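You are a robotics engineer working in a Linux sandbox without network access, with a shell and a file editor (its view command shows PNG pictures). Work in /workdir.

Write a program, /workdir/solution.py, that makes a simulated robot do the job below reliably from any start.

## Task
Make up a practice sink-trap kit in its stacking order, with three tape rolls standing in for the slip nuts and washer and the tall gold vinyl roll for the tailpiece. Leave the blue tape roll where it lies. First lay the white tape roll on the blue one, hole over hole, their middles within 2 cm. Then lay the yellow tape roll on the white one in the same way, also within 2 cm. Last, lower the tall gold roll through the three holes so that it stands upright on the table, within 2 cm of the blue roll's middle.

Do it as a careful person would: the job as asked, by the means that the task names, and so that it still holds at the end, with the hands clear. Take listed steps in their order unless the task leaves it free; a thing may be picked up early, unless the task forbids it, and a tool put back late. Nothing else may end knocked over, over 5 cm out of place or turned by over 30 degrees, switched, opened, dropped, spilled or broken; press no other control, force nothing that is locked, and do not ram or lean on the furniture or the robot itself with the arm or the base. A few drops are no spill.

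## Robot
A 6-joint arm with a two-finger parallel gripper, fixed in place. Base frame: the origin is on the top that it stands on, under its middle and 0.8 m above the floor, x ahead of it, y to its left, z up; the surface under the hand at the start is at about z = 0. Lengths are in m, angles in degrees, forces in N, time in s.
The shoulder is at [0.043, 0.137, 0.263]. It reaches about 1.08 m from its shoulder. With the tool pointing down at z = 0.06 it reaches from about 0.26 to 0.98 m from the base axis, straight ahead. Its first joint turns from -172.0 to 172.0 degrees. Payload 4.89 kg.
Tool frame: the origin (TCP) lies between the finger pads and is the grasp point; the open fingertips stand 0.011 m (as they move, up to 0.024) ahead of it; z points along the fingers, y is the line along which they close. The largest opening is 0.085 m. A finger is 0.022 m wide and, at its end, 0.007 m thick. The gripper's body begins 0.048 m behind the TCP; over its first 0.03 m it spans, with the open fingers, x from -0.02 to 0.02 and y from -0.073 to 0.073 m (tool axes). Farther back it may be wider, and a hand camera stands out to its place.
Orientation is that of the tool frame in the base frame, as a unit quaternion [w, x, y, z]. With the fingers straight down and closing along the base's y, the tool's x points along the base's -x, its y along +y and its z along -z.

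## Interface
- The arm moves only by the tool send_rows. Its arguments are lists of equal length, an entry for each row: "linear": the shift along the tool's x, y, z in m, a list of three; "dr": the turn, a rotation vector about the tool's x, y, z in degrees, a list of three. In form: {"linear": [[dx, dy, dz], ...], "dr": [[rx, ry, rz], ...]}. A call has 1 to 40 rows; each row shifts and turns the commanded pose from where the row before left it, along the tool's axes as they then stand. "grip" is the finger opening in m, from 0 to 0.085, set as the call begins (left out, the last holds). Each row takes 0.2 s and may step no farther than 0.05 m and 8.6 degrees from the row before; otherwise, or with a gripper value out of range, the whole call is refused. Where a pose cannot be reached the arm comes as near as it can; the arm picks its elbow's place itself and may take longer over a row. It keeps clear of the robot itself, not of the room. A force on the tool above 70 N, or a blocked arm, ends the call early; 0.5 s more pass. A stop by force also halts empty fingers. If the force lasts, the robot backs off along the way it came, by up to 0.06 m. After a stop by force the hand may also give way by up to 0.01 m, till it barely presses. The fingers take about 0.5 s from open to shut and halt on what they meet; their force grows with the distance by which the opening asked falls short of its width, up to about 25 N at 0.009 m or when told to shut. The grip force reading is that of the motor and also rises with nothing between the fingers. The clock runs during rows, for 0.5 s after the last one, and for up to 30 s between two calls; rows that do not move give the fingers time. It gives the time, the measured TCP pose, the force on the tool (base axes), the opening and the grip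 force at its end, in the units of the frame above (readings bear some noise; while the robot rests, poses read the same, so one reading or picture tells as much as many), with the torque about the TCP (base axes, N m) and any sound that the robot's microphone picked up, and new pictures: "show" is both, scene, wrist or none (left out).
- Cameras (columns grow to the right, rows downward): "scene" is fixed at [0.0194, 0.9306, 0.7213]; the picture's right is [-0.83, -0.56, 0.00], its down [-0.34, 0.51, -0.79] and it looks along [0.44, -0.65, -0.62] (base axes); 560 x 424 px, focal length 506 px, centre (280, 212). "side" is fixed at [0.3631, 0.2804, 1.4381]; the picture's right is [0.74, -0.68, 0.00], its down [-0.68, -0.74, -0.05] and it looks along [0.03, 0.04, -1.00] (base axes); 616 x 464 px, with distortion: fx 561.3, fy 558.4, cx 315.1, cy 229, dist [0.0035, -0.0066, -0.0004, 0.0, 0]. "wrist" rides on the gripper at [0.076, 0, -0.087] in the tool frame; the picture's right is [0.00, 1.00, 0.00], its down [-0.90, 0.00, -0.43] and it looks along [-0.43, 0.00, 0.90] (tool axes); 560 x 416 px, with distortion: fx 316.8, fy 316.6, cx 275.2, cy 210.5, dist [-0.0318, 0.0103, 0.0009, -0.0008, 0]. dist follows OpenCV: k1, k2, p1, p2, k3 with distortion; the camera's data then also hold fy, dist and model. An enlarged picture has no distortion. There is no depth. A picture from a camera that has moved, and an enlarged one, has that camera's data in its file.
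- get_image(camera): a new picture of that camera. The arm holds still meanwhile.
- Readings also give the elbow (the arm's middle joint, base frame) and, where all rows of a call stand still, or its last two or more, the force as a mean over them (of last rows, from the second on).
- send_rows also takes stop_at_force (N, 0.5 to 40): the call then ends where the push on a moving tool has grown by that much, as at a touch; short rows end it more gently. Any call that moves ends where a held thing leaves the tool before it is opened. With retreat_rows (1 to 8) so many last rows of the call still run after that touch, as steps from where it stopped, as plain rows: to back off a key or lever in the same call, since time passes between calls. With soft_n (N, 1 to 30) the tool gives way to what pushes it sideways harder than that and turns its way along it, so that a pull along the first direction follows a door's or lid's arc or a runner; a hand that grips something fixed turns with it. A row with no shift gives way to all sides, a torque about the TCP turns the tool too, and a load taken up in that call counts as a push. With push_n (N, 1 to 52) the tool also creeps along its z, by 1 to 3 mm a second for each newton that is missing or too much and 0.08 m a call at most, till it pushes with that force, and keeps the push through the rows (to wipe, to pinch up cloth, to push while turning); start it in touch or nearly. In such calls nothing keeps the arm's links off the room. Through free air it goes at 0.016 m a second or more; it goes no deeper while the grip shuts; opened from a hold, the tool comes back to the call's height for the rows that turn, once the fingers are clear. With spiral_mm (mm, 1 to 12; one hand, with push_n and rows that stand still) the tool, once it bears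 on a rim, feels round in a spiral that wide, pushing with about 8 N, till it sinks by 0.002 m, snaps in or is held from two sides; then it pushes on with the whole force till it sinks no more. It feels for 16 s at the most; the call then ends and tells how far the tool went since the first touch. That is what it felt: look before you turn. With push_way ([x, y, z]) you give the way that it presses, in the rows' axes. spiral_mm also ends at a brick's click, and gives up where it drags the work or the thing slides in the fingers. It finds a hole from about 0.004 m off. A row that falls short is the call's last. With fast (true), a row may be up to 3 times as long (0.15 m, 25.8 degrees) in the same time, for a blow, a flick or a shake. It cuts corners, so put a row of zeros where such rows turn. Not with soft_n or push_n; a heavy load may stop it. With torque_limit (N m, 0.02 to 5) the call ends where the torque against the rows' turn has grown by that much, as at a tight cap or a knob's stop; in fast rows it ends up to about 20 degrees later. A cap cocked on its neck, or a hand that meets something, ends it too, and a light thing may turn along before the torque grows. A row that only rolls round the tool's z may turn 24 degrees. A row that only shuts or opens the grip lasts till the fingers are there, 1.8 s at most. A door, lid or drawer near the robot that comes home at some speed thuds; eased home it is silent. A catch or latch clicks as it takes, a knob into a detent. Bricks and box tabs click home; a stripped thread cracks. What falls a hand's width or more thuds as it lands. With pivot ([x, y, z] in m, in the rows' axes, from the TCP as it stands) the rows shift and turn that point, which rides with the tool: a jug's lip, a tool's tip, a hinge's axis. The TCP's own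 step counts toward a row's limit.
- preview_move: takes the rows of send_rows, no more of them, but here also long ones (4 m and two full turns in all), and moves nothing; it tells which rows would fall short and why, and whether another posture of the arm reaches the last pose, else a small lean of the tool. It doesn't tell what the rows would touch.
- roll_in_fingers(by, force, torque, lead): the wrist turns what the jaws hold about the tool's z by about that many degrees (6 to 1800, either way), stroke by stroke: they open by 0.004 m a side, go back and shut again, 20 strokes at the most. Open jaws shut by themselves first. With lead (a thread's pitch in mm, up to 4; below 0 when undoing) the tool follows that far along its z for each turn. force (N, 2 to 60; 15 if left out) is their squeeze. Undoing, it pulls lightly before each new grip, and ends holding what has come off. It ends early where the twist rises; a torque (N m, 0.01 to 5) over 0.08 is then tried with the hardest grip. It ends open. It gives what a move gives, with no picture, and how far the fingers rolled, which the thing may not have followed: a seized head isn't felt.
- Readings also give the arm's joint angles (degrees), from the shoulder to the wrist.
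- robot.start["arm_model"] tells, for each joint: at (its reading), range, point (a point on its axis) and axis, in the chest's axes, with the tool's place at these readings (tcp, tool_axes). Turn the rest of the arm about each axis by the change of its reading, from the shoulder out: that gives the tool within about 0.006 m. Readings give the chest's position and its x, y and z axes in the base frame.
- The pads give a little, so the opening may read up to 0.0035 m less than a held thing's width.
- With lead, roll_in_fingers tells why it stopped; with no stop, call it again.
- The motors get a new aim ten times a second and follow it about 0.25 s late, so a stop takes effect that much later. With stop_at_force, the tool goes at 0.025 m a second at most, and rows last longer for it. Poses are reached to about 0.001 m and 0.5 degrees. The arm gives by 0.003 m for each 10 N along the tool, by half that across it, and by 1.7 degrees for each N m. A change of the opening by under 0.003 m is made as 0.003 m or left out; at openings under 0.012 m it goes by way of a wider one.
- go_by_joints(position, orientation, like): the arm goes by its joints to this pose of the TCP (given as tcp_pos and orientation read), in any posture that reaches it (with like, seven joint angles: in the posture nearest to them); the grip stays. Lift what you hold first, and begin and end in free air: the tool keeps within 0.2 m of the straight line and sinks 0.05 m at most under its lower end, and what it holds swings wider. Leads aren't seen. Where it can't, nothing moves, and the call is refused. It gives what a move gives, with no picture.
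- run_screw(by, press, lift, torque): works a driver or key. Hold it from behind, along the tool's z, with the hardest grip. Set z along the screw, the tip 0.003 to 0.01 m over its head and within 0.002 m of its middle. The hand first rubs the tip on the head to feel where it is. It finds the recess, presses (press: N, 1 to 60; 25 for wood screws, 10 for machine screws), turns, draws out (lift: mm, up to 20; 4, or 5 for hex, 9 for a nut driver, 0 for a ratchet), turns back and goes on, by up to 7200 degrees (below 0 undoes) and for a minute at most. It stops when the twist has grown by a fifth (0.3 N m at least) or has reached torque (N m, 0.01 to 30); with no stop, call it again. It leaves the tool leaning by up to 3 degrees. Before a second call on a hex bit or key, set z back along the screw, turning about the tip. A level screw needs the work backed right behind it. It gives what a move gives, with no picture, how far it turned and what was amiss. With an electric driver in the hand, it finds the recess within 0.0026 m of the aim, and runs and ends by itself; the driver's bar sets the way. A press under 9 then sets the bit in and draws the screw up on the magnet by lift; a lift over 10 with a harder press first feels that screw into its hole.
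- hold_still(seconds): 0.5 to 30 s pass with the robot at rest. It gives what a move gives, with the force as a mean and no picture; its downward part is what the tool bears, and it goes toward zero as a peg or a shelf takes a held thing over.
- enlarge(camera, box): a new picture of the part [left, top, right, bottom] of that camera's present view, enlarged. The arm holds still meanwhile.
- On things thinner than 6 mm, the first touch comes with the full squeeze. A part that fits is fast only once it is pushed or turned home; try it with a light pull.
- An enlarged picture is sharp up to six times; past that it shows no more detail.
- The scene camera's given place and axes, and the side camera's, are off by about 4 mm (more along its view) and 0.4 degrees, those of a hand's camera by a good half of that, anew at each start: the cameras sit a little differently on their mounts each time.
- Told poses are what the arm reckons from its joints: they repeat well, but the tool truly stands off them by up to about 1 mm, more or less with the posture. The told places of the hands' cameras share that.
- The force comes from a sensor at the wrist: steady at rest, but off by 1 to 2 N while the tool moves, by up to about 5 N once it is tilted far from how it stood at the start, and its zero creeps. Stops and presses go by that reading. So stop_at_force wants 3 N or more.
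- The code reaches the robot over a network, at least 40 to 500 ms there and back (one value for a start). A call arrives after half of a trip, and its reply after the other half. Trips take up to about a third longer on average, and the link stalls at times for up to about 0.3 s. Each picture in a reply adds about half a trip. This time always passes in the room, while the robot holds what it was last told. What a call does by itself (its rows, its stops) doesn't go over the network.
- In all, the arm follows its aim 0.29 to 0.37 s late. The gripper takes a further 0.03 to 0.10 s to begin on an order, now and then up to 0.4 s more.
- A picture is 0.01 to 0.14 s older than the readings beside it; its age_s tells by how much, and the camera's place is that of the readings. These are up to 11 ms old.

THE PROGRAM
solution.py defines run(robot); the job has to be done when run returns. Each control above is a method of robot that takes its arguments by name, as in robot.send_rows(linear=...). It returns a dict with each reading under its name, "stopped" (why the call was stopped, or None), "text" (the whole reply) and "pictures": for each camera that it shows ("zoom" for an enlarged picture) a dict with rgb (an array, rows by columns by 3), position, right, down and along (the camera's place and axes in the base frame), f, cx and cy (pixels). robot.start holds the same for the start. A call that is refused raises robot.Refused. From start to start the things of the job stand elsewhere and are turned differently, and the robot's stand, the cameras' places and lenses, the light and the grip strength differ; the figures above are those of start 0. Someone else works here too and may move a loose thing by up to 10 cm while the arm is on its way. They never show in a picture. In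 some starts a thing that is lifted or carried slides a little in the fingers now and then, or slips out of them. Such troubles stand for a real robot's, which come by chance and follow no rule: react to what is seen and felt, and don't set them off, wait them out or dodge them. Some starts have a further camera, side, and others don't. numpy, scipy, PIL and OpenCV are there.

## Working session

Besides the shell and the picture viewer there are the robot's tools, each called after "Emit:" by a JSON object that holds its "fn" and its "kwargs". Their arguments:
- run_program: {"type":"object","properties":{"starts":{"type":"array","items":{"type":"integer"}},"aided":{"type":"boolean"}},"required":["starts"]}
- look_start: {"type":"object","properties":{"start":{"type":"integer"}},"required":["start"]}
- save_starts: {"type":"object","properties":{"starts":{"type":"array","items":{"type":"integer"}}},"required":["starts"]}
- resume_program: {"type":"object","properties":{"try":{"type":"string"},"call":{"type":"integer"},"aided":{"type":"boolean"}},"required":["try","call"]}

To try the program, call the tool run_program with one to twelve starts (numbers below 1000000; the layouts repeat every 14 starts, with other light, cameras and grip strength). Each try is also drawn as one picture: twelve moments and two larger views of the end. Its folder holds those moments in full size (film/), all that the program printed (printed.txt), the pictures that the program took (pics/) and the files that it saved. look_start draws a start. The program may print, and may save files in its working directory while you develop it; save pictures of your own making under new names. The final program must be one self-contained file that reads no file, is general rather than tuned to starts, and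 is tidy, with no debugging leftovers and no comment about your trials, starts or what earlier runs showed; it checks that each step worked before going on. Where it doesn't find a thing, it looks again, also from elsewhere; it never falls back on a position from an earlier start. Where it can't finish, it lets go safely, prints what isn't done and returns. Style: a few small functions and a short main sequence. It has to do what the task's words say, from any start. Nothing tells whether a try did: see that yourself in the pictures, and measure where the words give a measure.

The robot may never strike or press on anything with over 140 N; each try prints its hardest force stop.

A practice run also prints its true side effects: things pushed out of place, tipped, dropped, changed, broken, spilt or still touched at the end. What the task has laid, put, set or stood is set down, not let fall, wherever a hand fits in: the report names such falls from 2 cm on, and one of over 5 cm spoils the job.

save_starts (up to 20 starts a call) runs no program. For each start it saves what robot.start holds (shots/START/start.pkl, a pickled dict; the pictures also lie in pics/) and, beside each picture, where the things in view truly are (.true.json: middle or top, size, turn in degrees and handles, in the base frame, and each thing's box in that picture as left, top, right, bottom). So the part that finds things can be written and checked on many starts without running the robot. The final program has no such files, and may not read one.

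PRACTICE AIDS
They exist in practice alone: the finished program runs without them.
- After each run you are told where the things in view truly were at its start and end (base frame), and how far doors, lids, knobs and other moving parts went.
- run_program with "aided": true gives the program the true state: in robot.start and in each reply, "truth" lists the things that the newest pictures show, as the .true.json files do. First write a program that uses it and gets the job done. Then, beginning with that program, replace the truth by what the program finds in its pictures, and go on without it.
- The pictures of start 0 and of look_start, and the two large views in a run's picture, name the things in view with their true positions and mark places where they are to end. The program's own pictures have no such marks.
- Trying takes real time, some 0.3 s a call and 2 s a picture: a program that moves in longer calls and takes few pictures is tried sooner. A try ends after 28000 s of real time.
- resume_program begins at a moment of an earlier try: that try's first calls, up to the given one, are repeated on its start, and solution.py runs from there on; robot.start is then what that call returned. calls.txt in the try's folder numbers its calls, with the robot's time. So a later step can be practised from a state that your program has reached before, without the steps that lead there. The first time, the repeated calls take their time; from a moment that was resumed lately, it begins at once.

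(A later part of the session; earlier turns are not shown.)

```bash
cd /workdir; ls runs; python3 tmp/show.py 006_start1 | cut -c1-190 | tail -62
```

```text
002_start1
003_start0
003_start1
004_start10
004_start11
004_start12
004_start13
004_start2
004_start3
004_start4
004_start5
004_start6
004_start7
004_start8
004_start9
005_start1
006_start0
006_start1
24 37s survey/look_down/glide 0.079 0.561 0.440 y  84 l  2 g0.0853 F [0.9, 0.1, 1.2]  
27 40s survey/look_down/travel/glide 0.160 0.735 0.439 y  85 l 14 g0.0853 F [0.2, -1.7, 0.6]  
28 42s survey/look_down/travel/glide 0.159 0.733 0.440 y  85 l 14 g0.0853 F [-0.2, -0.2, 0.5]  
30 44s survey/look_down/glide 0.096 0.740 0.441 y  85 l 14 g0.0853 F [0.3, -0.9, 0.1]  
33 52s locate/look_down/travel/glide 0.182 0.603 0.440 y  82 l  2 g0.0853 F [-0.1, 0.0, 0.0]  
34 54s locate/look_down/travel/glide 0.182 0.602 0.440 y  82 l  2 g0.0853 F [-0.1, 0.0, 0.4]  
36 56s locate/look_down/glide 0.119 0.613 0.440 y  82 l  2 g0.0853 F [0.9, -0.7, 0.4]  
39 59s locate/look_down/travel/glide 0.025 0.637 0.440 y  96 l  2 g0.0853 F [0.2, -0.9, 0.9]  
40 61s locate/look_down/travel/glide 0.025 0.637 0.440 y  96 l  2 g0.0853 F [0.5, -0.1, 0.8]  
42 63s locate/look_down/glide -0.039 0.631 0.440 y  96 l  2 g0.0853 F [0.0, -0.1, 1.3]  
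46 68s pick/travel/glide -0.060 0.707 0.129 y  84 l-24 g0.0853 F [0.6, 0.2, 1.4]  
47 70s pick/travel/glide -0.062 0.706 0.129 y  84 l-24 g0.0853 F [0.2, -0.2, 2.3]  
50 72s pick/glide -0.062 0.702 0.069 y  84 l-24 g0.0441 F [-0.5, 0.3, 0.7]  
51 75s pick/feel_to -0.062 0.703 0.028 y  84 l-24 g0.0441 F [0.4, -0.8, 1.2]  
52 77s pick/grip -0.062 0.703 0.028 y  84 l-24 g0.0203 F [0.1, -0.5, 1.4]  
53 80s pick/glide -0.062 0.702 0.129 y  84 l-24 g0.0203 F [-0.1, 0.3, -0.9]   ('m', -0.017, 0.692, 0.113, 1)
55 84s place/travel/glide 0.113 0.652 0.175 y 120 l-24 g0.0203 F [0.2, 0.9, -0.6]   ('m', 0.155, 0.671, 0.16, 1)
56 86s place/travel/glide 0.112 0.651 0.173 y 120 l-24 g0.0203 F [0.7, 0.0, -0.1]   ('m', 0.153, 0.669, 0.158, 0)
59 89s place/glide 0.112 0.650 0.084 y 120 l-24 g0.0203 F [1.1, 1.2, 0.2]   ('m', 0.153, 0.668, 0.069, 1)
60 90s place/feel_to 0.112 0.650 0.059 y 120 l-24 g0.0203 F [-0.3, 0.1, 0.2]   ('m', 0.153, 0.669, 0.044, 0)
61 93s place/feel_to 0.112 0.650 0.053 y 120 l-24 g0.0203 F [0.5, 1.0, 2.1] stopped in row 9: the force on the tool changed by as much as was asked; the commanded pose now lies on the row's 
62 95s place/grip 0.112 0.650 0.053 y 120 l-24 g0.0444 F [0.2, 1.0, 1.6]  
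63 97s place/glide 0.112 0.649 0.153 y 120 l-24 g0.0444 F [0.7, 0.7, 0.6]  
64 99s place/grip 0.112 0.649 0.153 y 120 l-24 g0.0853 F [0.5, 1.0, 0.5]  
66 102s locate/look_down/travel/glide 0.177 0.606 0.441 y  82 l  1 g0.0853 F [0.4, -0.4, 0.4]  
67 104s locate/look_down/travel/glide 0.177 0.606 0.440 y  82 l  2 g0.0853 F [0.3, 0.0, 1.0]  
69 106s locate/look_down/glide 0.115 0.615 0.440 y  82 l  2 g0.0853 F [0.6, -0.8, 1.0]  
72 110s locate/look_down/travel/glide 0.071 0.740 0.439 y  92 l 19 g0.0853 F [0.6, -1.4, 0.2]  
73 111s locate/look_down/travel/glide 0.071 0.741 0.440 y  92 l 20 g0.0853 F [0.6, -0.7, 0.1]  
75 114s locate/look_down/glide 0.007 0.738 0.440 y  92 l 20 g0.0853 F [0.6, -1.4, -0.1]  
79 120s pick/travel/glide -0.014 1.014 0.127 y 114 l 32 g0.0853 F [-0.7, -1.5, -0.3]  
80 121s pick/travel/glide -0.013 1.015 0.129 y 114 l 32 g0.0853 F [-0.1, -0.7, 0.6]  
83 124s pick/glide -0.015 1.019 0.068 y 114 l 32 g0.0444 F [-0.9, -1.5, 0.4]  
84 126s pick/feel_to -0.015 1.019 0.028 y 114 l 32 g0.0444 F [-0.3, -1.8, -0.4]  
85 128s pick/grip -0.015 1.019 0.028 y 114 l 32 g0.0200 F [-0.5, -1.3, 0.9]   ('m', 0.024, 1.042, 0.013, 1)
86 131s pick/glide -0.015 1.019 0.128 y 114 l 32 g0.0200 F [-0.7, -1.8, -1.2]   ('m', 0.024, 1.042, 0.112, 1)
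88 137s place/travel/glide 0.141 0.723 0.199 y  12 l 32 g0.0200 F [0.6, 0.6, 0.3]   ('m', 0.155, 0.679, 0.184, 1)
89 139s place/travel/glide 0.140 0.722 0.199 y  12 l 32 g0.0200 F [1.5, 0.9, -0.5]   ('m', 0.153, 0.678, 0.183, 0)
92 142s place/glide 0.139 0.716 0.108 y  12 l 32 g0.0200 F [1.7, 1.2, 0.6]   ('m', 0.153, 0.672, 0.093, 1)
93 144s place/feel_to 0.138 0.717 0.084 y  12 l 32 g0.0200 F [1.3, 1.7, 0.6]   ('m', 0.152, 0.673, 0.069, 1)
94 146s place/feel_to 0.139 0.716 0.079 y  12 l 32 g0.0200 F [1.7, 1.3, 0.9] stopped in row 9: the force on the tool changed by as much as was asked; the commanded pose now lies on the row's
95 148s place/grip 0.139 0.716 0.079 y  12 l 32 g0.0441 F [1.4, 0.9, 0.6]  
96 150s place/glide 0.139 0.716 0.178 y  12 l 32 g0.0441 F [0.8, 0.6, 0.8]  
97 152s place/grip 0.139 0.716 0.178 y  12 l 32 g0.0853 F [1.0, 0.4, 0.6]  
99 157s locate/look_down/travel/glide 0.176 0.609 0.440 y  82 l  2 g0.0853 F [0.1, 0.4, 0.2]  
100 158s locate/look_down/travel/glide 0.178 0.608 0.440 y  82 l  2 g0.0853 F [0.2, -0.3, 0.9]  
102 161s locate/look_down/glide 0.115 0.617 0.440 y  82 l  2 g0.0853 F [1.1, -0.6, 0.6]  
106 164s pick/travel/glide 0.115 0.617 0.550 y  82 l  2 g0.0853 F [0.8, -1.0, 0.5]  
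107 167s pick/travel/glide 0.262 0.504 0.551 y  54 l  0 g0.0853 F [0.4, -0.1, 1.3]  
108 170s pick/travel/glide 0.262 0.504 0.360 y  54 l -0 g0.0853 F [-0.1, -0.1, 1.6]  
110 172s pick/glide 0.265 0.505 0.330 y  54 l -0 g0.0853 F [0.7, -0.7, 1.2]  
111 175s pick/feel_to 0.265 0.505 0.290 y  53 l  0 g0.0853 F [0.6, -0.2, 1.0]  
112 177s pick/grip 0.265 0.505 0.291 y  53 l  0 g0.0435 F [0.2, -0.1, 3.9]  
113 180s pick/glide 0.265 0.505 0.390 y  54 l  0 g0.0435 F [0.4, -0.3, -1.9]   ('v', 0.264, 0.504, 0.251, 0)
115 184s place/travel/glide 0.154 0.673 0.409 y  66 l -0 g0.0435 F [1.1, 0.1, -0.9]   ('v', 0.153, 0.671, 0.271, 1)
116 186s place/travel/glide 0.154 0.674 0.410 y  66 l  0 g0.0435 F [0.6, -0.5, -0.7]   ('v', 0.154, 0.673, 0.272, 0)
118 188s place/glide 0.153 0.675 0.400 y  66 l  0 g0.0435 F [0.5, -0.4, -0.7]   ('v', 0.154, 0.673, 0.262, 0)
119 193s place/feel_to 0.153 0.675 0.297 y  66 l  0 g0.0435 F [0.7, -0.5, 0.2]   ('v', 0.153, 0.674, 0.158, 0)
120 195s place/feel_to 0.154 0.675 0.291 y  66 l  0 g0.0435 F [0.5, -0.4, 2.2] stopped in row 9: the force on the tool changed by as much as was asked; the commanded pose now lies on the row
121 197s place/grip 0.154 0.675 0.291 y  66 l  0 g0.0853 F [0.6, -0.1, 2.1]  
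122 199s place/glide 0.154 0.675 0.360 y  66 l -0 g0.0853 F [0.6, -0.3, 0.5]  
123 201s place/grip 0.154 0.675 0.360 y  66 l -0 g0.0853 F [0.9, -0.4, 0.7]  
```

View /workdir/runs/006_start1/film.png

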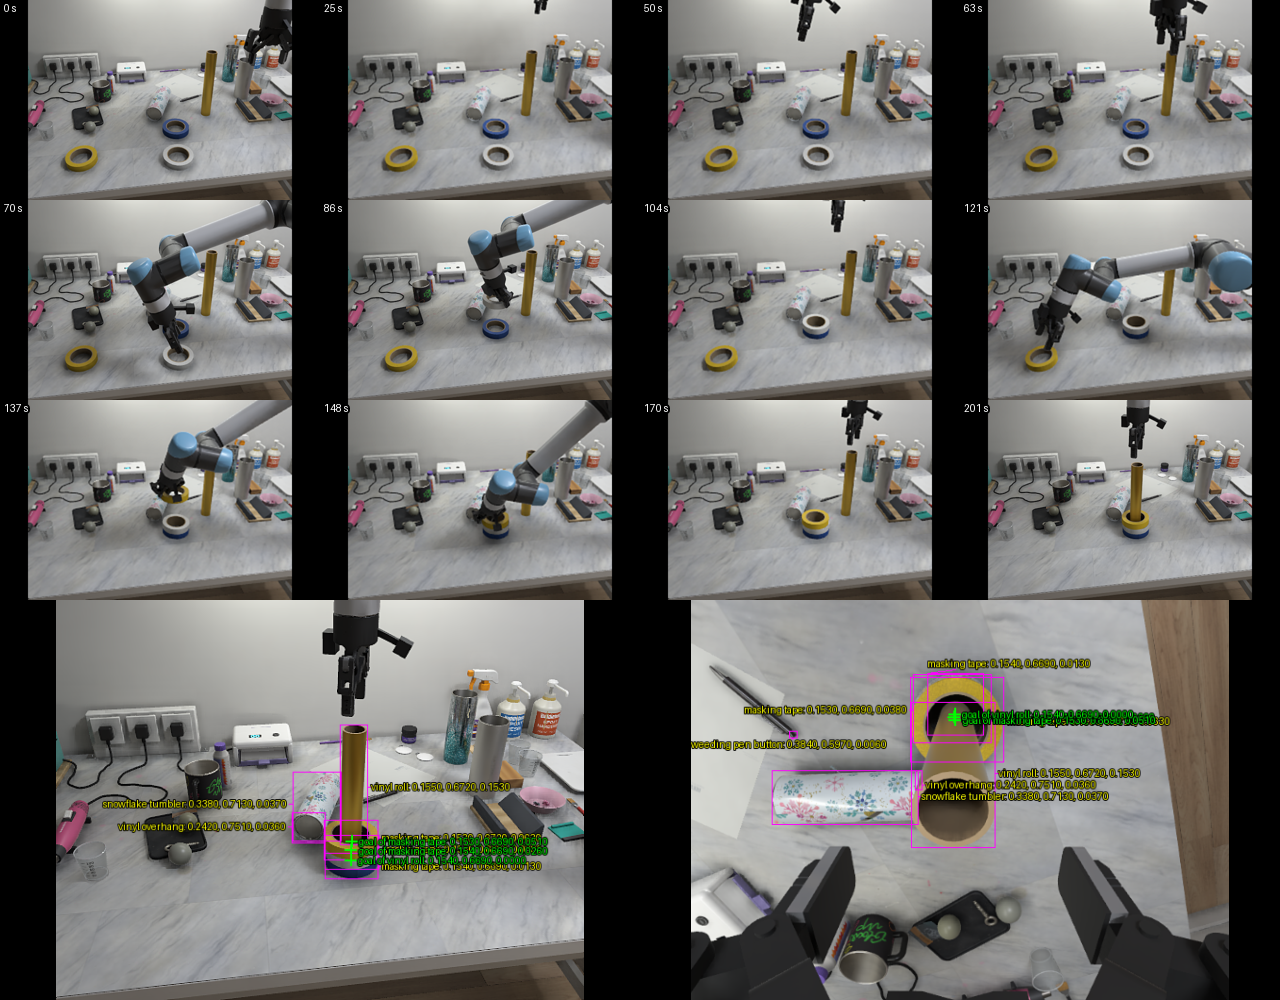

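Emit:
{"fn": "run_program", "kwargs": {"starts": [2,3,4,5,6,7,8,9,10,11,12,13], "aided": true}}

```text
start 2: the program ran to its end; ended at 154 s after 89 calls; force stops 0; side effects: none; picture: runs/007_start2/film.png
truly, at the start (base frame, m): masking tape middle [0.418, 0.499, 0.013], turned -159.0 degrees; masking tape middle [0.49, 0.267, 0.013], turned -135.0 degrees; masking tape middle [0.758, 0.682, 0.013], turned -91.0 degrees; vinyl roll middle [0.573, 0.122, 0.153], turned -119.0 degrees; craft table top [0.728, 0.262, 0.0], turned -135.0 degrees; blank tumbler middle [0.474, -0.085, 0.103], turned -135.0 degrees; cured tumbler middle [0.612, -0.23, 0.103], turned -135.0 degrees; sanding block middle [0.456, -0.194, 0.015], turned -45.0 degrees; mixing cup middle [0.414, -0.265, 0.031], turned -135.0 degrees; vinyl wad middle [0.337, -0.102, 0.01], turned -135.0 degrees; tumbler cradle middle [0.371, 0.025, 0.021], turned -135.0 degrees; scrap dish middle [0.329, -0.11, 0.015], turned -135.0 degrees; vinyl wad middle [0.319, -0.12, 0.011], turned -135.0 degrees; mixing cup middle [0.463, -0.322, 0.031], turned -135.0 degrees; stir stick middle [0.569, -0.293, 0.003], turned -47.0 degrees; key ring blank middle [0.696, -0.189, 0.002], turned -105.0 degrees
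truly, at the end (base frame, m): masking tape middle [0.49, 0.267, 0.038], turned -170.0 degrees; masking tape middle [0.49, 0.267, 0.013], turned -135.0 degrees; masking tape middle [0.616, 0.473, 0.013], turned -90.0 degrees; vinyl roll middle [0.573, 0.122, 0.153], turned -119.0 degrees; craft table top [0.728, 0.262, 0.0], turned -135.0 degrees; vinyl overhang middle [0.702, 0.36, 0.036], its own corners [[0.7, 0.364, 0.0], [0.7, 0.364, 0.0], [0.704, 0.355, 0.0], [0.704, 0.355, 0.0]], 39% lying open; snowflake tumbler middle [0.743, 0.266, 0.037], turned -156.0 degrees; long vinyl strip middle [0.709, 0.28, 0.012], its own corners [[0.717, 0.231, 0.027], [0.696, 0.343, 0.002], [0.702, 0.343, 0.001], [0.719, 0.231, 0.021]], 100% lying open; weeding pen button middle [0.693, 0.151, 0.006], slid to -0.0 (shut 0.0, open 0.005); weeding pen middle [0.668, 0.089, 0.007], turned -24.0 degrees; resin ball middle [0.87, 0.585, 0.023], turned -135.0 degrees; eye bolt middle [0.908, 0.554, 0.008], turned 55.0 degrees; resin ball middle [0.95, 0.497, 0.026], turned -135.0 degrees; tool tray middle [0.964, 0.527, 0.005], turned -122.0 degrees; tumbler cradle middle [0.371, 0.025, 0.021], turned -135.0 degrees
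truly, parts that move: epoxy resin pump slides from 0 (shut) to 16 (open) mm: -0 at the start, -0 to -0 on the way, -0 at the end; alcohol spray trigger turns from 0 (shut) to 20 (open) degrees: -0 at the start, -0 to -0 on the way, -0 at the end; heat gun switch turns from -12 (shut) to 12 (open) degrees: -12 at the start, -12 to -12 on the way, -12 at the end; weeding pen button slides from 0 (shut) to 5 (open) mm: -0 at the start, -0 to -0 on the way, -0 at the end
Not done: a move was stopped: stopped in row 11: the held thing left the tool; the commanded pose is now the measured one

start 3: the program ran to its end; ended at 192 s after 125 calls; force stops 0; side effects: none; picture: runs/007_start3/film.png
truly, at the start (base frame, m): masking tape middle [0.106, 0.622, 0.013], turned -54.0 degrees; masking tape middle [0.138, 0.403, 0.013], turned -90.0 degrees; masking tape middle [0.141, 0.819, 0.013], turned 173.0 degrees; vinyl roll middle [0.307, 0.485, 0.153], turned -140.0 degrees; craft table top [0.33, 0.65, 0.0], turned -90.0 degrees; vinyl overhang middle [0.242, 0.701, 0.036], its own corners [[0.238, 0.702, 0.0], [0.238, 0.702, 0.0], [0.247, 0.699, 0.0], [0.247, 0.699, 0.0]], 39% lying open; snowflake tumbler middle [0.338, 0.663, 0.037], turned -112.0 degrees; long vinyl strip middle [0.303, 0.649, 0.012], its own corners [[0.344, 0.62, 0.027], [0.25, 0.685, 0.002], [0.254, 0.689, 0.001], [0.345, 0.621, 0.021]], 100% lying open; tumbler cradle middle [0.245, 0.23, 0.021], turned -90.0 degrees; weeding pen button middle [0.384, 0.547, 0.006], slid to -0.0 (shut 0.0, open 0.005); weeding pen middle [0.41, 0.485, 0.007], turned 21.0 degrees
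truly, at the end (base frame, m): masking tape middle [0.139, 0.404, 0.038], turned -33.0 degrees; masking tape middle [0.138, 0.403, 0.013], turned -90.0 degrees; masking tape middle [0.141, 0.405, 0.063], turned 140.0 degrees; vinyl roll middle [0.141, 0.404, 0.153], turned -122.0 degrees; craft table top [0.33, 0.65, 0.0], turned -90.0 degrees; tumbler cradle middle [0.245, 0.23, 0.021], turned -90.0 degrees; blank tumbler middle [0.395, 0.225, 0.103], turned -90.0 degrees; vinyl overhang middle [0.242, 0.701, 0.036], its own corners [[0.238, 0.702, 0.0], [0.238, 0.702, 0.0], [0.247, 0.699, 0.0], [0.247, 0.699, 0.0]], 39% lying open; weeding pen middle [0.41, 0.485, 0.007], turned 21.0 degrees
truly, parts that move: weeding pen button slides from 0 (shut) to 5 (open) mm: -0 at the start, -0 to -0 on the way, -0 at the end; alcohol spray trigger turns from 0 (shut) to 20 (open) degrees: -0 at the start, -0 to -0 on the way, -0 at the end

start 4: the program ran to its end; ended at 247 s after 127 calls; force stops 0; side effects: none; picture: runs/007_start4/film.png
truly, at the start (base frame, m): masking tape middle [0.411, 0.436, 0.013], turned 118.0 degrees; masking tape middle [0.494, 0.087, 0.013], turned -135.0 degrees; masking tape middle [0.649, 0.629, 0.013], turned 40.0 degrees; vinyl roll middle [0.564, 0.236, 0.153], turned -136.0 degrees; craft table top [0.728, 0.262, 0.0], turned -135.0 degrees; tumbler cradle middle [0.371, 0.025, 0.021], turned -135.0 degrees; vinyl squeegee middle [0.24, -0.029, 0.006], turned -127.0 degrees; vinyl overhang middle [0.702, 0.36, 0.036], its own corners [[0.7, 0.364, 0.0], [0.7, 0.364, 0.0], [0.704, 0.355, 0.0], [0.704, 0.355, 0.0]], 39% lying open; blank tumbler middle [0.474, -0.085, 0.103], turned -135.0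 degrees
truly, at the end (base frame, m): masking tape middle [0.493, 0.09, 0.038], turned 137.0 degrees; masking tape middle [0.494, 0.087, 0.013], turned -135.0 degrees; masking tape middle [0.491, 0.092, 0.063], turned 66.0 degrees; vinyl roll middle [0.491, 0.094, 0.153], turned -148.0 degrees; craft table top [0.728, 0.262, 0.0], turned -135.0 degrees; blank tumbler middle [0.474, -0.085, 0.103], turned -135.0 degrees; tumbler cradle middle [0.371, 0.025, 0.021], turned -135.0 degrees; weeding pen middle [0.668, 0.089, 0.007], turned -24.0 degrees; vinyl wad middle [0.337, -0.102, 0.01], turned -135.0 degrees; scrap dish middle [0.329, -0.11, 0.015], turned -135.0 degrees; vinyl wad middle [0.319, -0.12, 0.011], turned -135.0 degrees; cured tumbler middle [0.612, -0.23, 0.103], turned -135.0 degrees; snowflake tumbler middle [0.743, 0.266, 0.037], turned -156.0 degrees; long vinyl strip middle [0.709, 0.28, 0.012], its own corners [[0.717, 0.231, 0.027], [0.696, 0.343, 0.002], [0.702, 0.343, 0.001], [0.719, 0.231, 0.021]], 100% lying open
truly, parts that move: alcohol spray trigger turns from 0 (shut) to 20 (open) degrees: -0 at the start, -0 to -0 on the way, -0 at the end; epoxy resin pump slides from 0 (shut) to 16 (open) mm: -0 at the start, -0 to -0 on the way, -0 at the end; weeding pen button slides from 0 (shut) to 5 (open) mm: -0 at the start, -0 to -0 on the way, -0 at the end

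start 5: the program ran to its end; ended at 161 s after 96 calls; force stops 0; side effects: masking tape is still touched; picture: runs/007_start5/film.png
truly, at the start (base frame, m): masking tape middle [0.119, 0.782, 0.013], turned -28.0 degrees; masking tape middle [0.15, 0.448, 0.013], turned -90.0 degrees; masking tape middle [0.329, 0.867, 0.013], turned 78.0 degrees; vinyl roll middle [0.281, 0.503, 0.153], turned -105.0 degrees; craft table top [0.33, 0.7, 0.0], turned -90.0 degrees
truly, at the end (base frame, m): masking tape middle [0.15, 0.451, 0.038], turned -31.0 degrees; masking tape middle [0.15, 0.448, 0.013], turned -90.0 degrees; masking tape middle [0.33, 0.87, 0.112], turned 77.0 degrees; vinyl roll middle [0.281, 0.503, 0.153], turned -105.0 degrees; glue bottle cap middle [0.522, 0.946, 0.12], turned -90.0 degrees; steel mug middle [0.457, 0.993, 0.045], turned -90.0 degrees; resin ball middle [0.32, 1.023, 0.026], turned -90.0 degrees; glue bottle middle [0.522, 0.946, 0.062], turned -90.0 degrees; key ring bag middle [0.373, 1.036, 0.011]; snowflake tumbler middle [0.338, 0.713, 0.037], turned -111.0 degrees; tool tray middle [0.309, 1.054, 0.005], turned -77.0 degrees; vinyl overhang middle [0.242, 0.751, 0.036], its own corners [[0.237, 0.752, 0.0], [0.237, 0.752, 0.0], [0.246, 0.749, 0.0], [0.246, 0.749, 0.0]], 39% lying open; eye bolt middle [0.25, 1.034, 0.008], turned 100.0 degrees; resin ball middle [0.202, 1.029, 0.023], turned -90.0 degrees; UV lamp tray middle [0.685, 0.835, 0.008], slid to 0.0 (shut 0.0, open 0.085); UV lamp cord middle [0.676, 1.021, 0.008]
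truly, parts that move: alcohol spray trigger turns from 0 (shut) to 20 (open) degrees: -0 at the start, -0 to -0 on the way, -0 at the end; weeding pen button slides from 0 (shut) to 5 (open) mm: -0 at the start, -0 to -0 on the way, -0 at the end; UV lamp key slides from 0 (shut) to 2 (open) mm: -0 at the start, -0 to -0 on the way, -0 at the end; UV lamp tray slides from 0 (shut) to 85 (open) mm: 0 at the start, 0 to 0 on the way, 0 at the end
Not done: there is no clear way to a pose

start 6: the program ran to its end; ended at 232 s after 125 calls; force stops 0; side effects: none; picture: runs/007_start6/film.png
truly, at the start (base frame, m): masking tape middle [0.074, 0.652, 0.013], turned 5.0 degrees; masking tape middle [0.143, 0.431, 0.013], turned -90.0 degrees; masking tape middle [0.092, 0.911, 0.013], turned 176.0 degrees; vinyl roll middle [0.296, 0.473, 0.153], turned -9.0 degrees; vinyl overhang middle [0.242, 0.751, 0.036], its own corners [[0.238, 0.752, 0.0], [0.238, 0.752, 0.0], [0.247, 0.749, 0.0], [0.247, 0.749, 0.0]], 39% lying open; snowflake tumbler middle [0.338, 0.713, 0.037], turned -112.0 degrees; long vinyl strip middle [0.303, 0.699, 0.012], its own corners [[0.344, 0.67, 0.027], [0.25, 0.735, 0.002], [0.254, 0.739, 0.001], [0.345, 0.671, 0.021]], 100% lying open
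truly, at the end (base frame, m): masking tape middle [0.141, 0.43, 0.038], turned -6.0 degrees; masking tape middle [0.143, 0.431, 0.013], turned -90.0 degrees; masking tape middle [0.139, 0.43, 0.063], turned 150.0 degrees; vinyl roll middle [0.14, 0.429, 0.153], turned 9.0 degrees; craft table top [0.33, 0.7, 0.0], turned -90.0 degrees; tumbler cradle middle [0.245, 0.28, 0.021], turned -90.0 degrees; blank tumbler middle [0.395, 0.275, 0.103], turned -90.0 degrees
truly, parts that move: alcohol spray trigger turns from 0 (shut) to 20 (open) degrees: -0 at the start, -0 to -0 on the way, -0 at the end; epoxy resin pump slides from 0 (shut) to 16 (open) mm: -0 at the start, -0 to -0 on the way, -0 at the end; weeding pen button slides from 0 (shut) to 5 (open) mm: -0 at the start, -0 to -0 on the way, -0 at the end

start 7: the program ran to its end; ended at 264 s after 126 calls; force stops 0; side effects: none; picture: runs/007_start7/film.png
truly, at the start (base frame, m): masking tape middle [0.475, 0.535, 0.013], turned 123.0 degrees; masking tape middle [0.508, 0.224, 0.013], turned -135.0 degrees; masking tape middle [0.731, 0.563, 0.013], turned -104.0 degrees; vinyl roll middle [0.574, 0.317, 0.153], turned 172.0 degrees; craft table top [0.728, 0.262, 0.0], turned -135.0 degrees; tumbler cradle middle [0.371, 0.025, 0.021], turned -135.0 degrees; blank tumbler middle [0.474, -0.085, 0.103], turned -135.0 degrees; weeding pen middle [0.668, 0.089, 0.007], turned -24.0 degrees; vinyl squeegee middle [0.24, -0.029, 0.006], turned -127.0 degrees; weeding pen button middle [0.693, 0.151, 0.006], slid to -0.0 (shut 0.0, open 0.005)
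truly, at the end (base frame, m): masking tape middle [0.507, 0.222, 0.038], turned -169.0 degrees; masking tape middle [0.508, 0.224, 0.013], turned -135.0 degrees; masking tape middle [0.497, 0.222, 0.063], turned -60.0 degrees; vinyl roll middle [0.496, 0.219, 0.153], turned 166.0 degrees; craft table top [0.728, 0.262, 0.0], turned -135.0 degrees; snowflake tumbler middle [0.743, 0.266, 0.037], turned -156.0 degrees; vinyl overhang middle [0.702, 0.36, 0.036], its own corners [[0.7, 0.364, 0.0], [0.7, 0.364, 0.0], [0.704, 0.355, 0.0], [0.704, 0.355, 0.0]], 39% lying open; long vinyl strip middle [0.709, 0.28, 0.012], its own corners [[0.717, 0.231, 0.027], [0.697, 0.343, 0.002], [0.702, 0.343, 0.001], [0.719, 0.231, 0.021]], 100% lying open; weeding pen button middle [0.693, 0.151, 0.006], slid to -0.0 (shut 0.0, open 0.005); weeding pen middle [0.668, 0.089, 0.007], turned -24.0 degrees; tumbler cradle middle [0.371, 0.025, 0.021], turned -135.0 degrees; blank tumbler middle [0.474, -0.085, 0.103], turned -135.0 degrees
truly, parts that move: weeding pen button slides from 0 (shut) to 5 (open) mm: -0 at the start, -0 to -0 on the way, -0 at the end; heat gun switch turns from -12 (shut) to 12 (open) degrees: -12 at the start, -12 to -12 on the way, -12 at the end

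start 8: the program ran to its end; ended at 214 s after 128 calls; force stops 0; side effects: none; picture: runs/007_start8/film.png
truly, at the start (base frame, m): masking tape middle [0.579, 0.057, 0.013], turned 121.0 degrees; masking tape middle [0.346, 0.03, 0.013], turned -180.0 degrees; masking tape middle [0.976, -0.075, 0.013], turned 120.0 degrees; vinyl roll middle [0.463, -0.135, 0.153], turned -74.0 degrees; craft table top [0.7, -0.33, 0.0], turned -180.0 degrees
truly, at the end (base frame, m): masking tape middle [0.344, 0.035, 0.038], turned 102.0 degrees; masking tape middle [0.346, 0.03, 0.013], turned 180.0 degrees; masking tape middle [0.346, 0.039, 0.063], turned -100.0 degrees; vinyl roll middle [0.463, -0.135, 0.153], turned -74.0 degrees; craft table top [0.7, -0.33, 0.0], turned -180.0 degrees; tumbler cradle middle [0.28, -0.245, 0.021], turned -180.0 degrees; blank tumbler middle [0.275, -0.395, 0.103], turned -180.0 degrees; weeding pen middle [0.535, -0.409, 0.007], turned -69.0 degrees
truly, parts that move: weeding pen button slides from 0 (shut) to 5 (open) mm: -0 at the start, -0 to -0 on the way, -0 at the end
Not done: the gold roll does not stay put

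start 9: the program ran to its end; ended at 198 s after 126 calls; force stops 0; side effects: none; picture: runs/007_start9/film.png
truly, at the start (base frame, m): masking tape middle [0.438, 0.474, 0.013], turned -179.0 degrees; masking tape middle [0.41, 0.232, 0.013], turned -135.0 degrees; masking tape middle [0.665, 0.642, 0.013], turned -17.0 degrees; vinyl roll middle [0.607, 0.206, 0.153], turned 122.0 degrees; craft table top [0.728, 0.262, 0.0], turned -135.0 degrees
truly, at the end (base frame, m): masking tape middle [0.408, 0.23, 0.038], turned 170.0 degrees; masking tape middle [0.41, 0.232, 0.013], turned -135.0 degrees; masking tape middle [0.406, 0.23, 0.063], turned -75.0 degrees; vinyl roll middle [0.401, 0.226, 0.153], turned 140.0 degrees; craft table top [0.728, 0.262, 0.0], turned -135.0 degrees; tumbler cradle middle [0.371, 0.025, 0.021], turned -135.0 degrees; blank tumbler middle [0.474, -0.085, 0.103], turned -135.0 degrees
truly, parts that move: alcohol spray trigger turns from 0 (shut) to 20 (open) degrees: -0 at the start, -0 to -0 on the way, -0 at the end

start 10: the program ran to its end; ended at 173 s after 96 calls; force stops 0; side effects: masking tape is still touched; picture: runs/007_start10/film.png
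truly, at the start (base frame, m): masking tape middle [0.471, 0.506, 0.013], turned 157.0 degrees; masking tape middle [0.384, 0.258, 0.013], turned -135.0 degrees; masking tape middle [0.754, 0.681, 0.013], turned 109.0 degrees; vinyl roll middle [0.527, 0.314, 0.153], turned -99.0 degrees; craft table top [0.728, 0.262, 0.0], turned -135.0 degrees; blank tumbler middle [0.474, -0.085, 0.103], turned -135.0 degrees; cured tumbler middle [0.612, -0.23, 0.103], turned -135.0 degrees; sanding block middle [0.456, -0.194, 0.015], turned -45.0 degrees; tumbler cradle middle [0.371, 0.025, 0.021], turned -135.0 degrees; weeding pen middle [0.668, 0.089, 0.007], turned -24.0 degrees; vinyl wad middle [0.337, -0.102, 0.01], turned -135.0 degrees; scrap dish middle [0.329, -0.11, 0.015], turned -135.0 degrees; key ring blank middle [0.696, -0.189, 0.002], turned -105.0 degrees; mixing cup middle [0.414, -0.265, 0.031], turned -135.0 degrees; alcohol spray trigger middle [0.655, -0.392, 0.18], turned to -0.0 degrees (shut 0.0, open 20.0); vinyl sheet middle [0.762, -0.006, 0.0], its own corners [[0.642, 0.13, 0.0], [0.606, -0.096, 0.0], [0.881, -0.141, 0.0], [0.918, 0.085, 0.0]], 100% lying open
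truly, at the end (base frame, m): masking tape middle [0.381, 0.26, 0.038], turned 144.0 degrees; masking tape middle [0.384, 0.258, 0.013], turned -135.0 degrees; masking tape middle [0.754, 0.678, 0.113], turned 108.0 degrees; vinyl roll middle [0.527, 0.314, 0.153], turned -99.0 degrees; resin ball middle [0.87, 0.585, 0.023], turned -135.0 degrees; eye bolt middle [0.908, 0.554, 0.008], turned 55.0 degrees; epoxy cup middle [0.979, 0.718, 0.031], turned -135.0 degrees; resin ball middle [0.95, 0.497, 0.026], turned -135.0 degrees; tool tray middle [0.964, 0.527, 0.005], turned -122.0 degrees; vinyl overhang middle [0.702, 0.36, 0.036], its own corners [[0.7, 0.364, 0.0], [0.7, 0.364, 0.0], [0.704, 0.355, 0.0], [0.704, 0.355, 0.0]], 39% lying open; key ring bag middle [0.996, 0.469, 0.011]; snowflake tumbler middle [0.743, 0.266, 0.037], turned -156.0 degrees; steel mug middle [1.025, 0.379, 0.045], turned -135.0 degrees; heat gun middle [1.129, 0.688, 0.027], turned -135.0 degrees; heat gun switch middle [1.148, 0.669, 0.057], turned to -12.0 degrees (shut -12.0, open 12.0); epoxy brush middle [1.099, 0.866, 0.005], turned -132.0 degrees
truly, parts that move: alcohol spray trigger turns from 0 (shut) to 20 (open) degrees: -0 at the start, -0 to -0 on the way, -0 at the end; heat gun switch turns from -12 (shut) to 12 (open) degrees: -12 at the start, -12 to -12 on the way, -12 at the end
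Not done: there is no clear way to a pose

start 11: the program ran to its end; ended at 201 s after 128 calls; force stops 0; side effects: none; picture: runs/007_start11/film.png
truly, at the start (base frame, m): masking tape middle [0.044, 0.656, 0.013], turned 52.0 degrees; masking tape middle [0.187, 0.509, 0.013], turned -90.0 degrees; masking tape middle [0.166, 0.881, 0.013], turned 125.0 degrees; vinyl roll middle [0.282, 0.4, 0.153], turned 13.0 degrees; craft table top [0.33, 0.7, 0.0], turned -90.0 degrees
truly, at the end (base frame, m): masking tape middle [0.187, 0.511, 0.038], turned 72.0 degrees; masking tape middle [0.187, 0.509, 0.013], turned -90.0 degrees; masking tape middle [0.188, 0.515, 0.063], turned 152.0 degrees; vinyl roll middle [0.19, 0.516, 0.153], turned 25.0 degrees; vinyl overhang middle [0.242, 0.751, 0.036], its own corners [[0.238, 0.752, 0.0], [0.238, 0.752, 0.0], [0.247, 0.749, 0.0], [0.247, 0.749, 0.0]], 39% lying open; snowflake tumbler middle [0.338, 0.713, 0.037], turned -112.0 degrees; long vinyl strip middle [0.303, 0.699, 0.012], its own corners [[0.344, 0.67, 0.027], [0.25, 0.735, 0.002], [0.254, 0.739, 0.001], [0.345, 0.671, 0.021]], 100% lying open; weeding pen button middle [0.384, 0.597, 0.006], slid to -0.0 (shut 0.0, open 0.005); weeding pen middle [0.41, 0.535, 0.007], turned 21.0 degrees; tumbler cradle middle [0.245, 0.28, 0.021], turned -90.0 degrees; blank tumbler middle [0.395, 0.275, 0.103], turned -90.0 degrees
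truly, parts that move: alcohol spray trigger turns from 0 (shut) to 20 (open) degrees: -0 at the start, -0 to -0 on the way, -0 at the end; epoxy resin pump slides from 0 (shut) to 16 (open) mm: -0 at the start, -0 to -0 on the way, -0 at the end; weeding pen button slides from 0 (shut) to 5 (open) mm: -0 at the start, -0 to -0 on the way, -0 at the end

start 12: the program ran to its end; ended at 237 s after 139 calls; force stops 0; side effects: none; picture: runs/007_start12/film.png
truly, at the start (base frame, m): masking tape middle [0.36, 0.47, 0.013], turned 7.0 degrees; masking tape middle [0.275, 0.241, 0.013], turned -135.0 degrees; masking tape middle [0.667, 0.596, 0.013], turned 55.0 degrees; vinyl roll middle [0.485, 0.219, 0.153], turned -17.0 degrees; craft table top [0.693, 0.297, 0.0], turned -135.0 degrees; vinyl overhang middle [0.667, 0.395, 0.036], its own corners [[0.664, 0.399, 0.0], [0.664, 0.399, 0.0], [0.668, 0.391, 0.0], [0.668, 0.391, 0.0]], 39% lying open; long vinyl strip middle [0.673, 0.316, 0.012], its own corners [[0.682, 0.267, 0.027], [0.661, 0.378, 0.002], [0.666, 0.379, 0.001], [0.683, 0.266, 0.021]], 100% lying open; tumbler cradle middle [0.336, 0.06, 0.021], turned -135.0 degrees; snowflake tumbler middle [0.708, 0.301, 0.037], turned -156.0 degrees; weeding pen button middle [0.658, 0.186, 0.006], slid to -0.0 (shut 0.0, open 0.005); weeding pen middle [0.632, 0.124, 0.007], turned -24.0 degrees; blank tumbler middle [0.438, -0.049, 0.103], turned -135.0 degrees
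truly, at the end (base frame, m): masking tape middle [0.279, 0.241, 0.038], turned 76.0 degrees; masking tape middle [0.275, 0.241, 0.013], turned -135.0 degrees; masking tape middle [0.282, 0.241, 0.063], turned 111.0 degrees; vinyl roll middle [0.279, 0.248, 0.153], turned -109.0 degrees; craft table top [0.693, 0.297, 0.0], turned -135.0 degrees; tumbler cradle middle [0.336, 0.06, 0.021], turned -135.0 degrees; vinyl squeegee middle [0.205, 0.007, 0.006], turned -127.0 degrees; blank tumbler middle [0.438, -0.049, 0.103], turned -135.0 degrees
truly, parts that move: weeding pen button slides from 0 (shut) to 5 (open) mm: -0 at the start, -0 to -0 on the way, -0 at the end; alcohol spray trigger turns from 0 (shut) to 20 (open) degrees: -0 at the start, -0 to -0 on the way, -0 at the end

start 13: the program ran to its end; ended at 147 s after 90 calls; force stops 0; side effects: none; picture: runs/007_start13/film.png
truly, at the start (base frame, m): masking tape middle [0.098, 0.687, 0.013], turned 9.0 degrees; masking tape middle [0.124, 0.422, 0.013], turned -90.0 degrees; masking tape middle [0.152, 0.886, 0.013], turned 67.0 degrees; vinyl roll middle [0.264, 0.554, 0.153], turned -63.0 degrees; blank tumbler middle [0.395, 0.275, 0.103], turned -90.0 degrees; tumbler cradle middle [0.245, 0.28, 0.021], turned -90.0 degrees; weeding pen middle [0.41, 0.535, 0.007], turned 21.0 degrees; weeding pen button middle [0.384, 0.597, 0.006], slid to -0.0 (shut 0.0, open 0.005); vinyl wad middle [0.311, 0.166, 0.01], turned -90.0 degrees
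truly, at the end (base frame, m): masking tape middle [0.126, 0.425, 0.038], turned -171.0 degrees; masking tape middle [0.124, 0.422, 0.013], turned -90.0 degrees; masking tape middle [0.148, 0.691, 0.013], turned 89.0 degrees; vinyl roll middle [0.264, 0.554, 0.153], turned -63.0 degrees; craft table top [0.33, 0.7, 0.0], turned -90.0 degrees; vinyl overhang middle [0.242, 0.751, 0.036], its own corners [[0.238, 0.752, 0.0], [0.238, 0.752, 0.0], [0.247, 0.749, 0.0], [0.247, 0.749, 0.0]], 39% lying open; snowflake tumbler middle [0.338, 0.713, 0.037], turned -112.0 degrees; long vinyl strip middle [0.303, 0.699, 0.012], its own corners [[0.344, 0.67, 0.027], [0.25, 0.735, 0.002], [0.254, 0.739, 0.001], [0.345, 0.671, 0.021]], 100% lying open; weeding pen button middle [0.384, 0.597, 0.006], slid to -0.0 (shut 0.0, open 0.005); weeding pen middle [0.41, 0.535, 0.007], turned 21.0 degrees; tumbler cradle middle [0.245, 0.28, 0.021], turned -90.0 degrees; blank tumbler middle [0.395, 0.275, 0.103], turned -90.0 degrees
truly, parts that move: weeding pen button slides from 0 (shut) to 5 (open) mm: -0 at the start, -0 to -0 on the way, -0 at the end; alcohol spray trigger turns from 0 (shut) to 20 (open) degrees: -0 at the start, -0 to -0 on the way, -0 at the end
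Not done: a move was stopped: stopped in row 11: the held thing left the tool; the commanded pose is now the measured one
```

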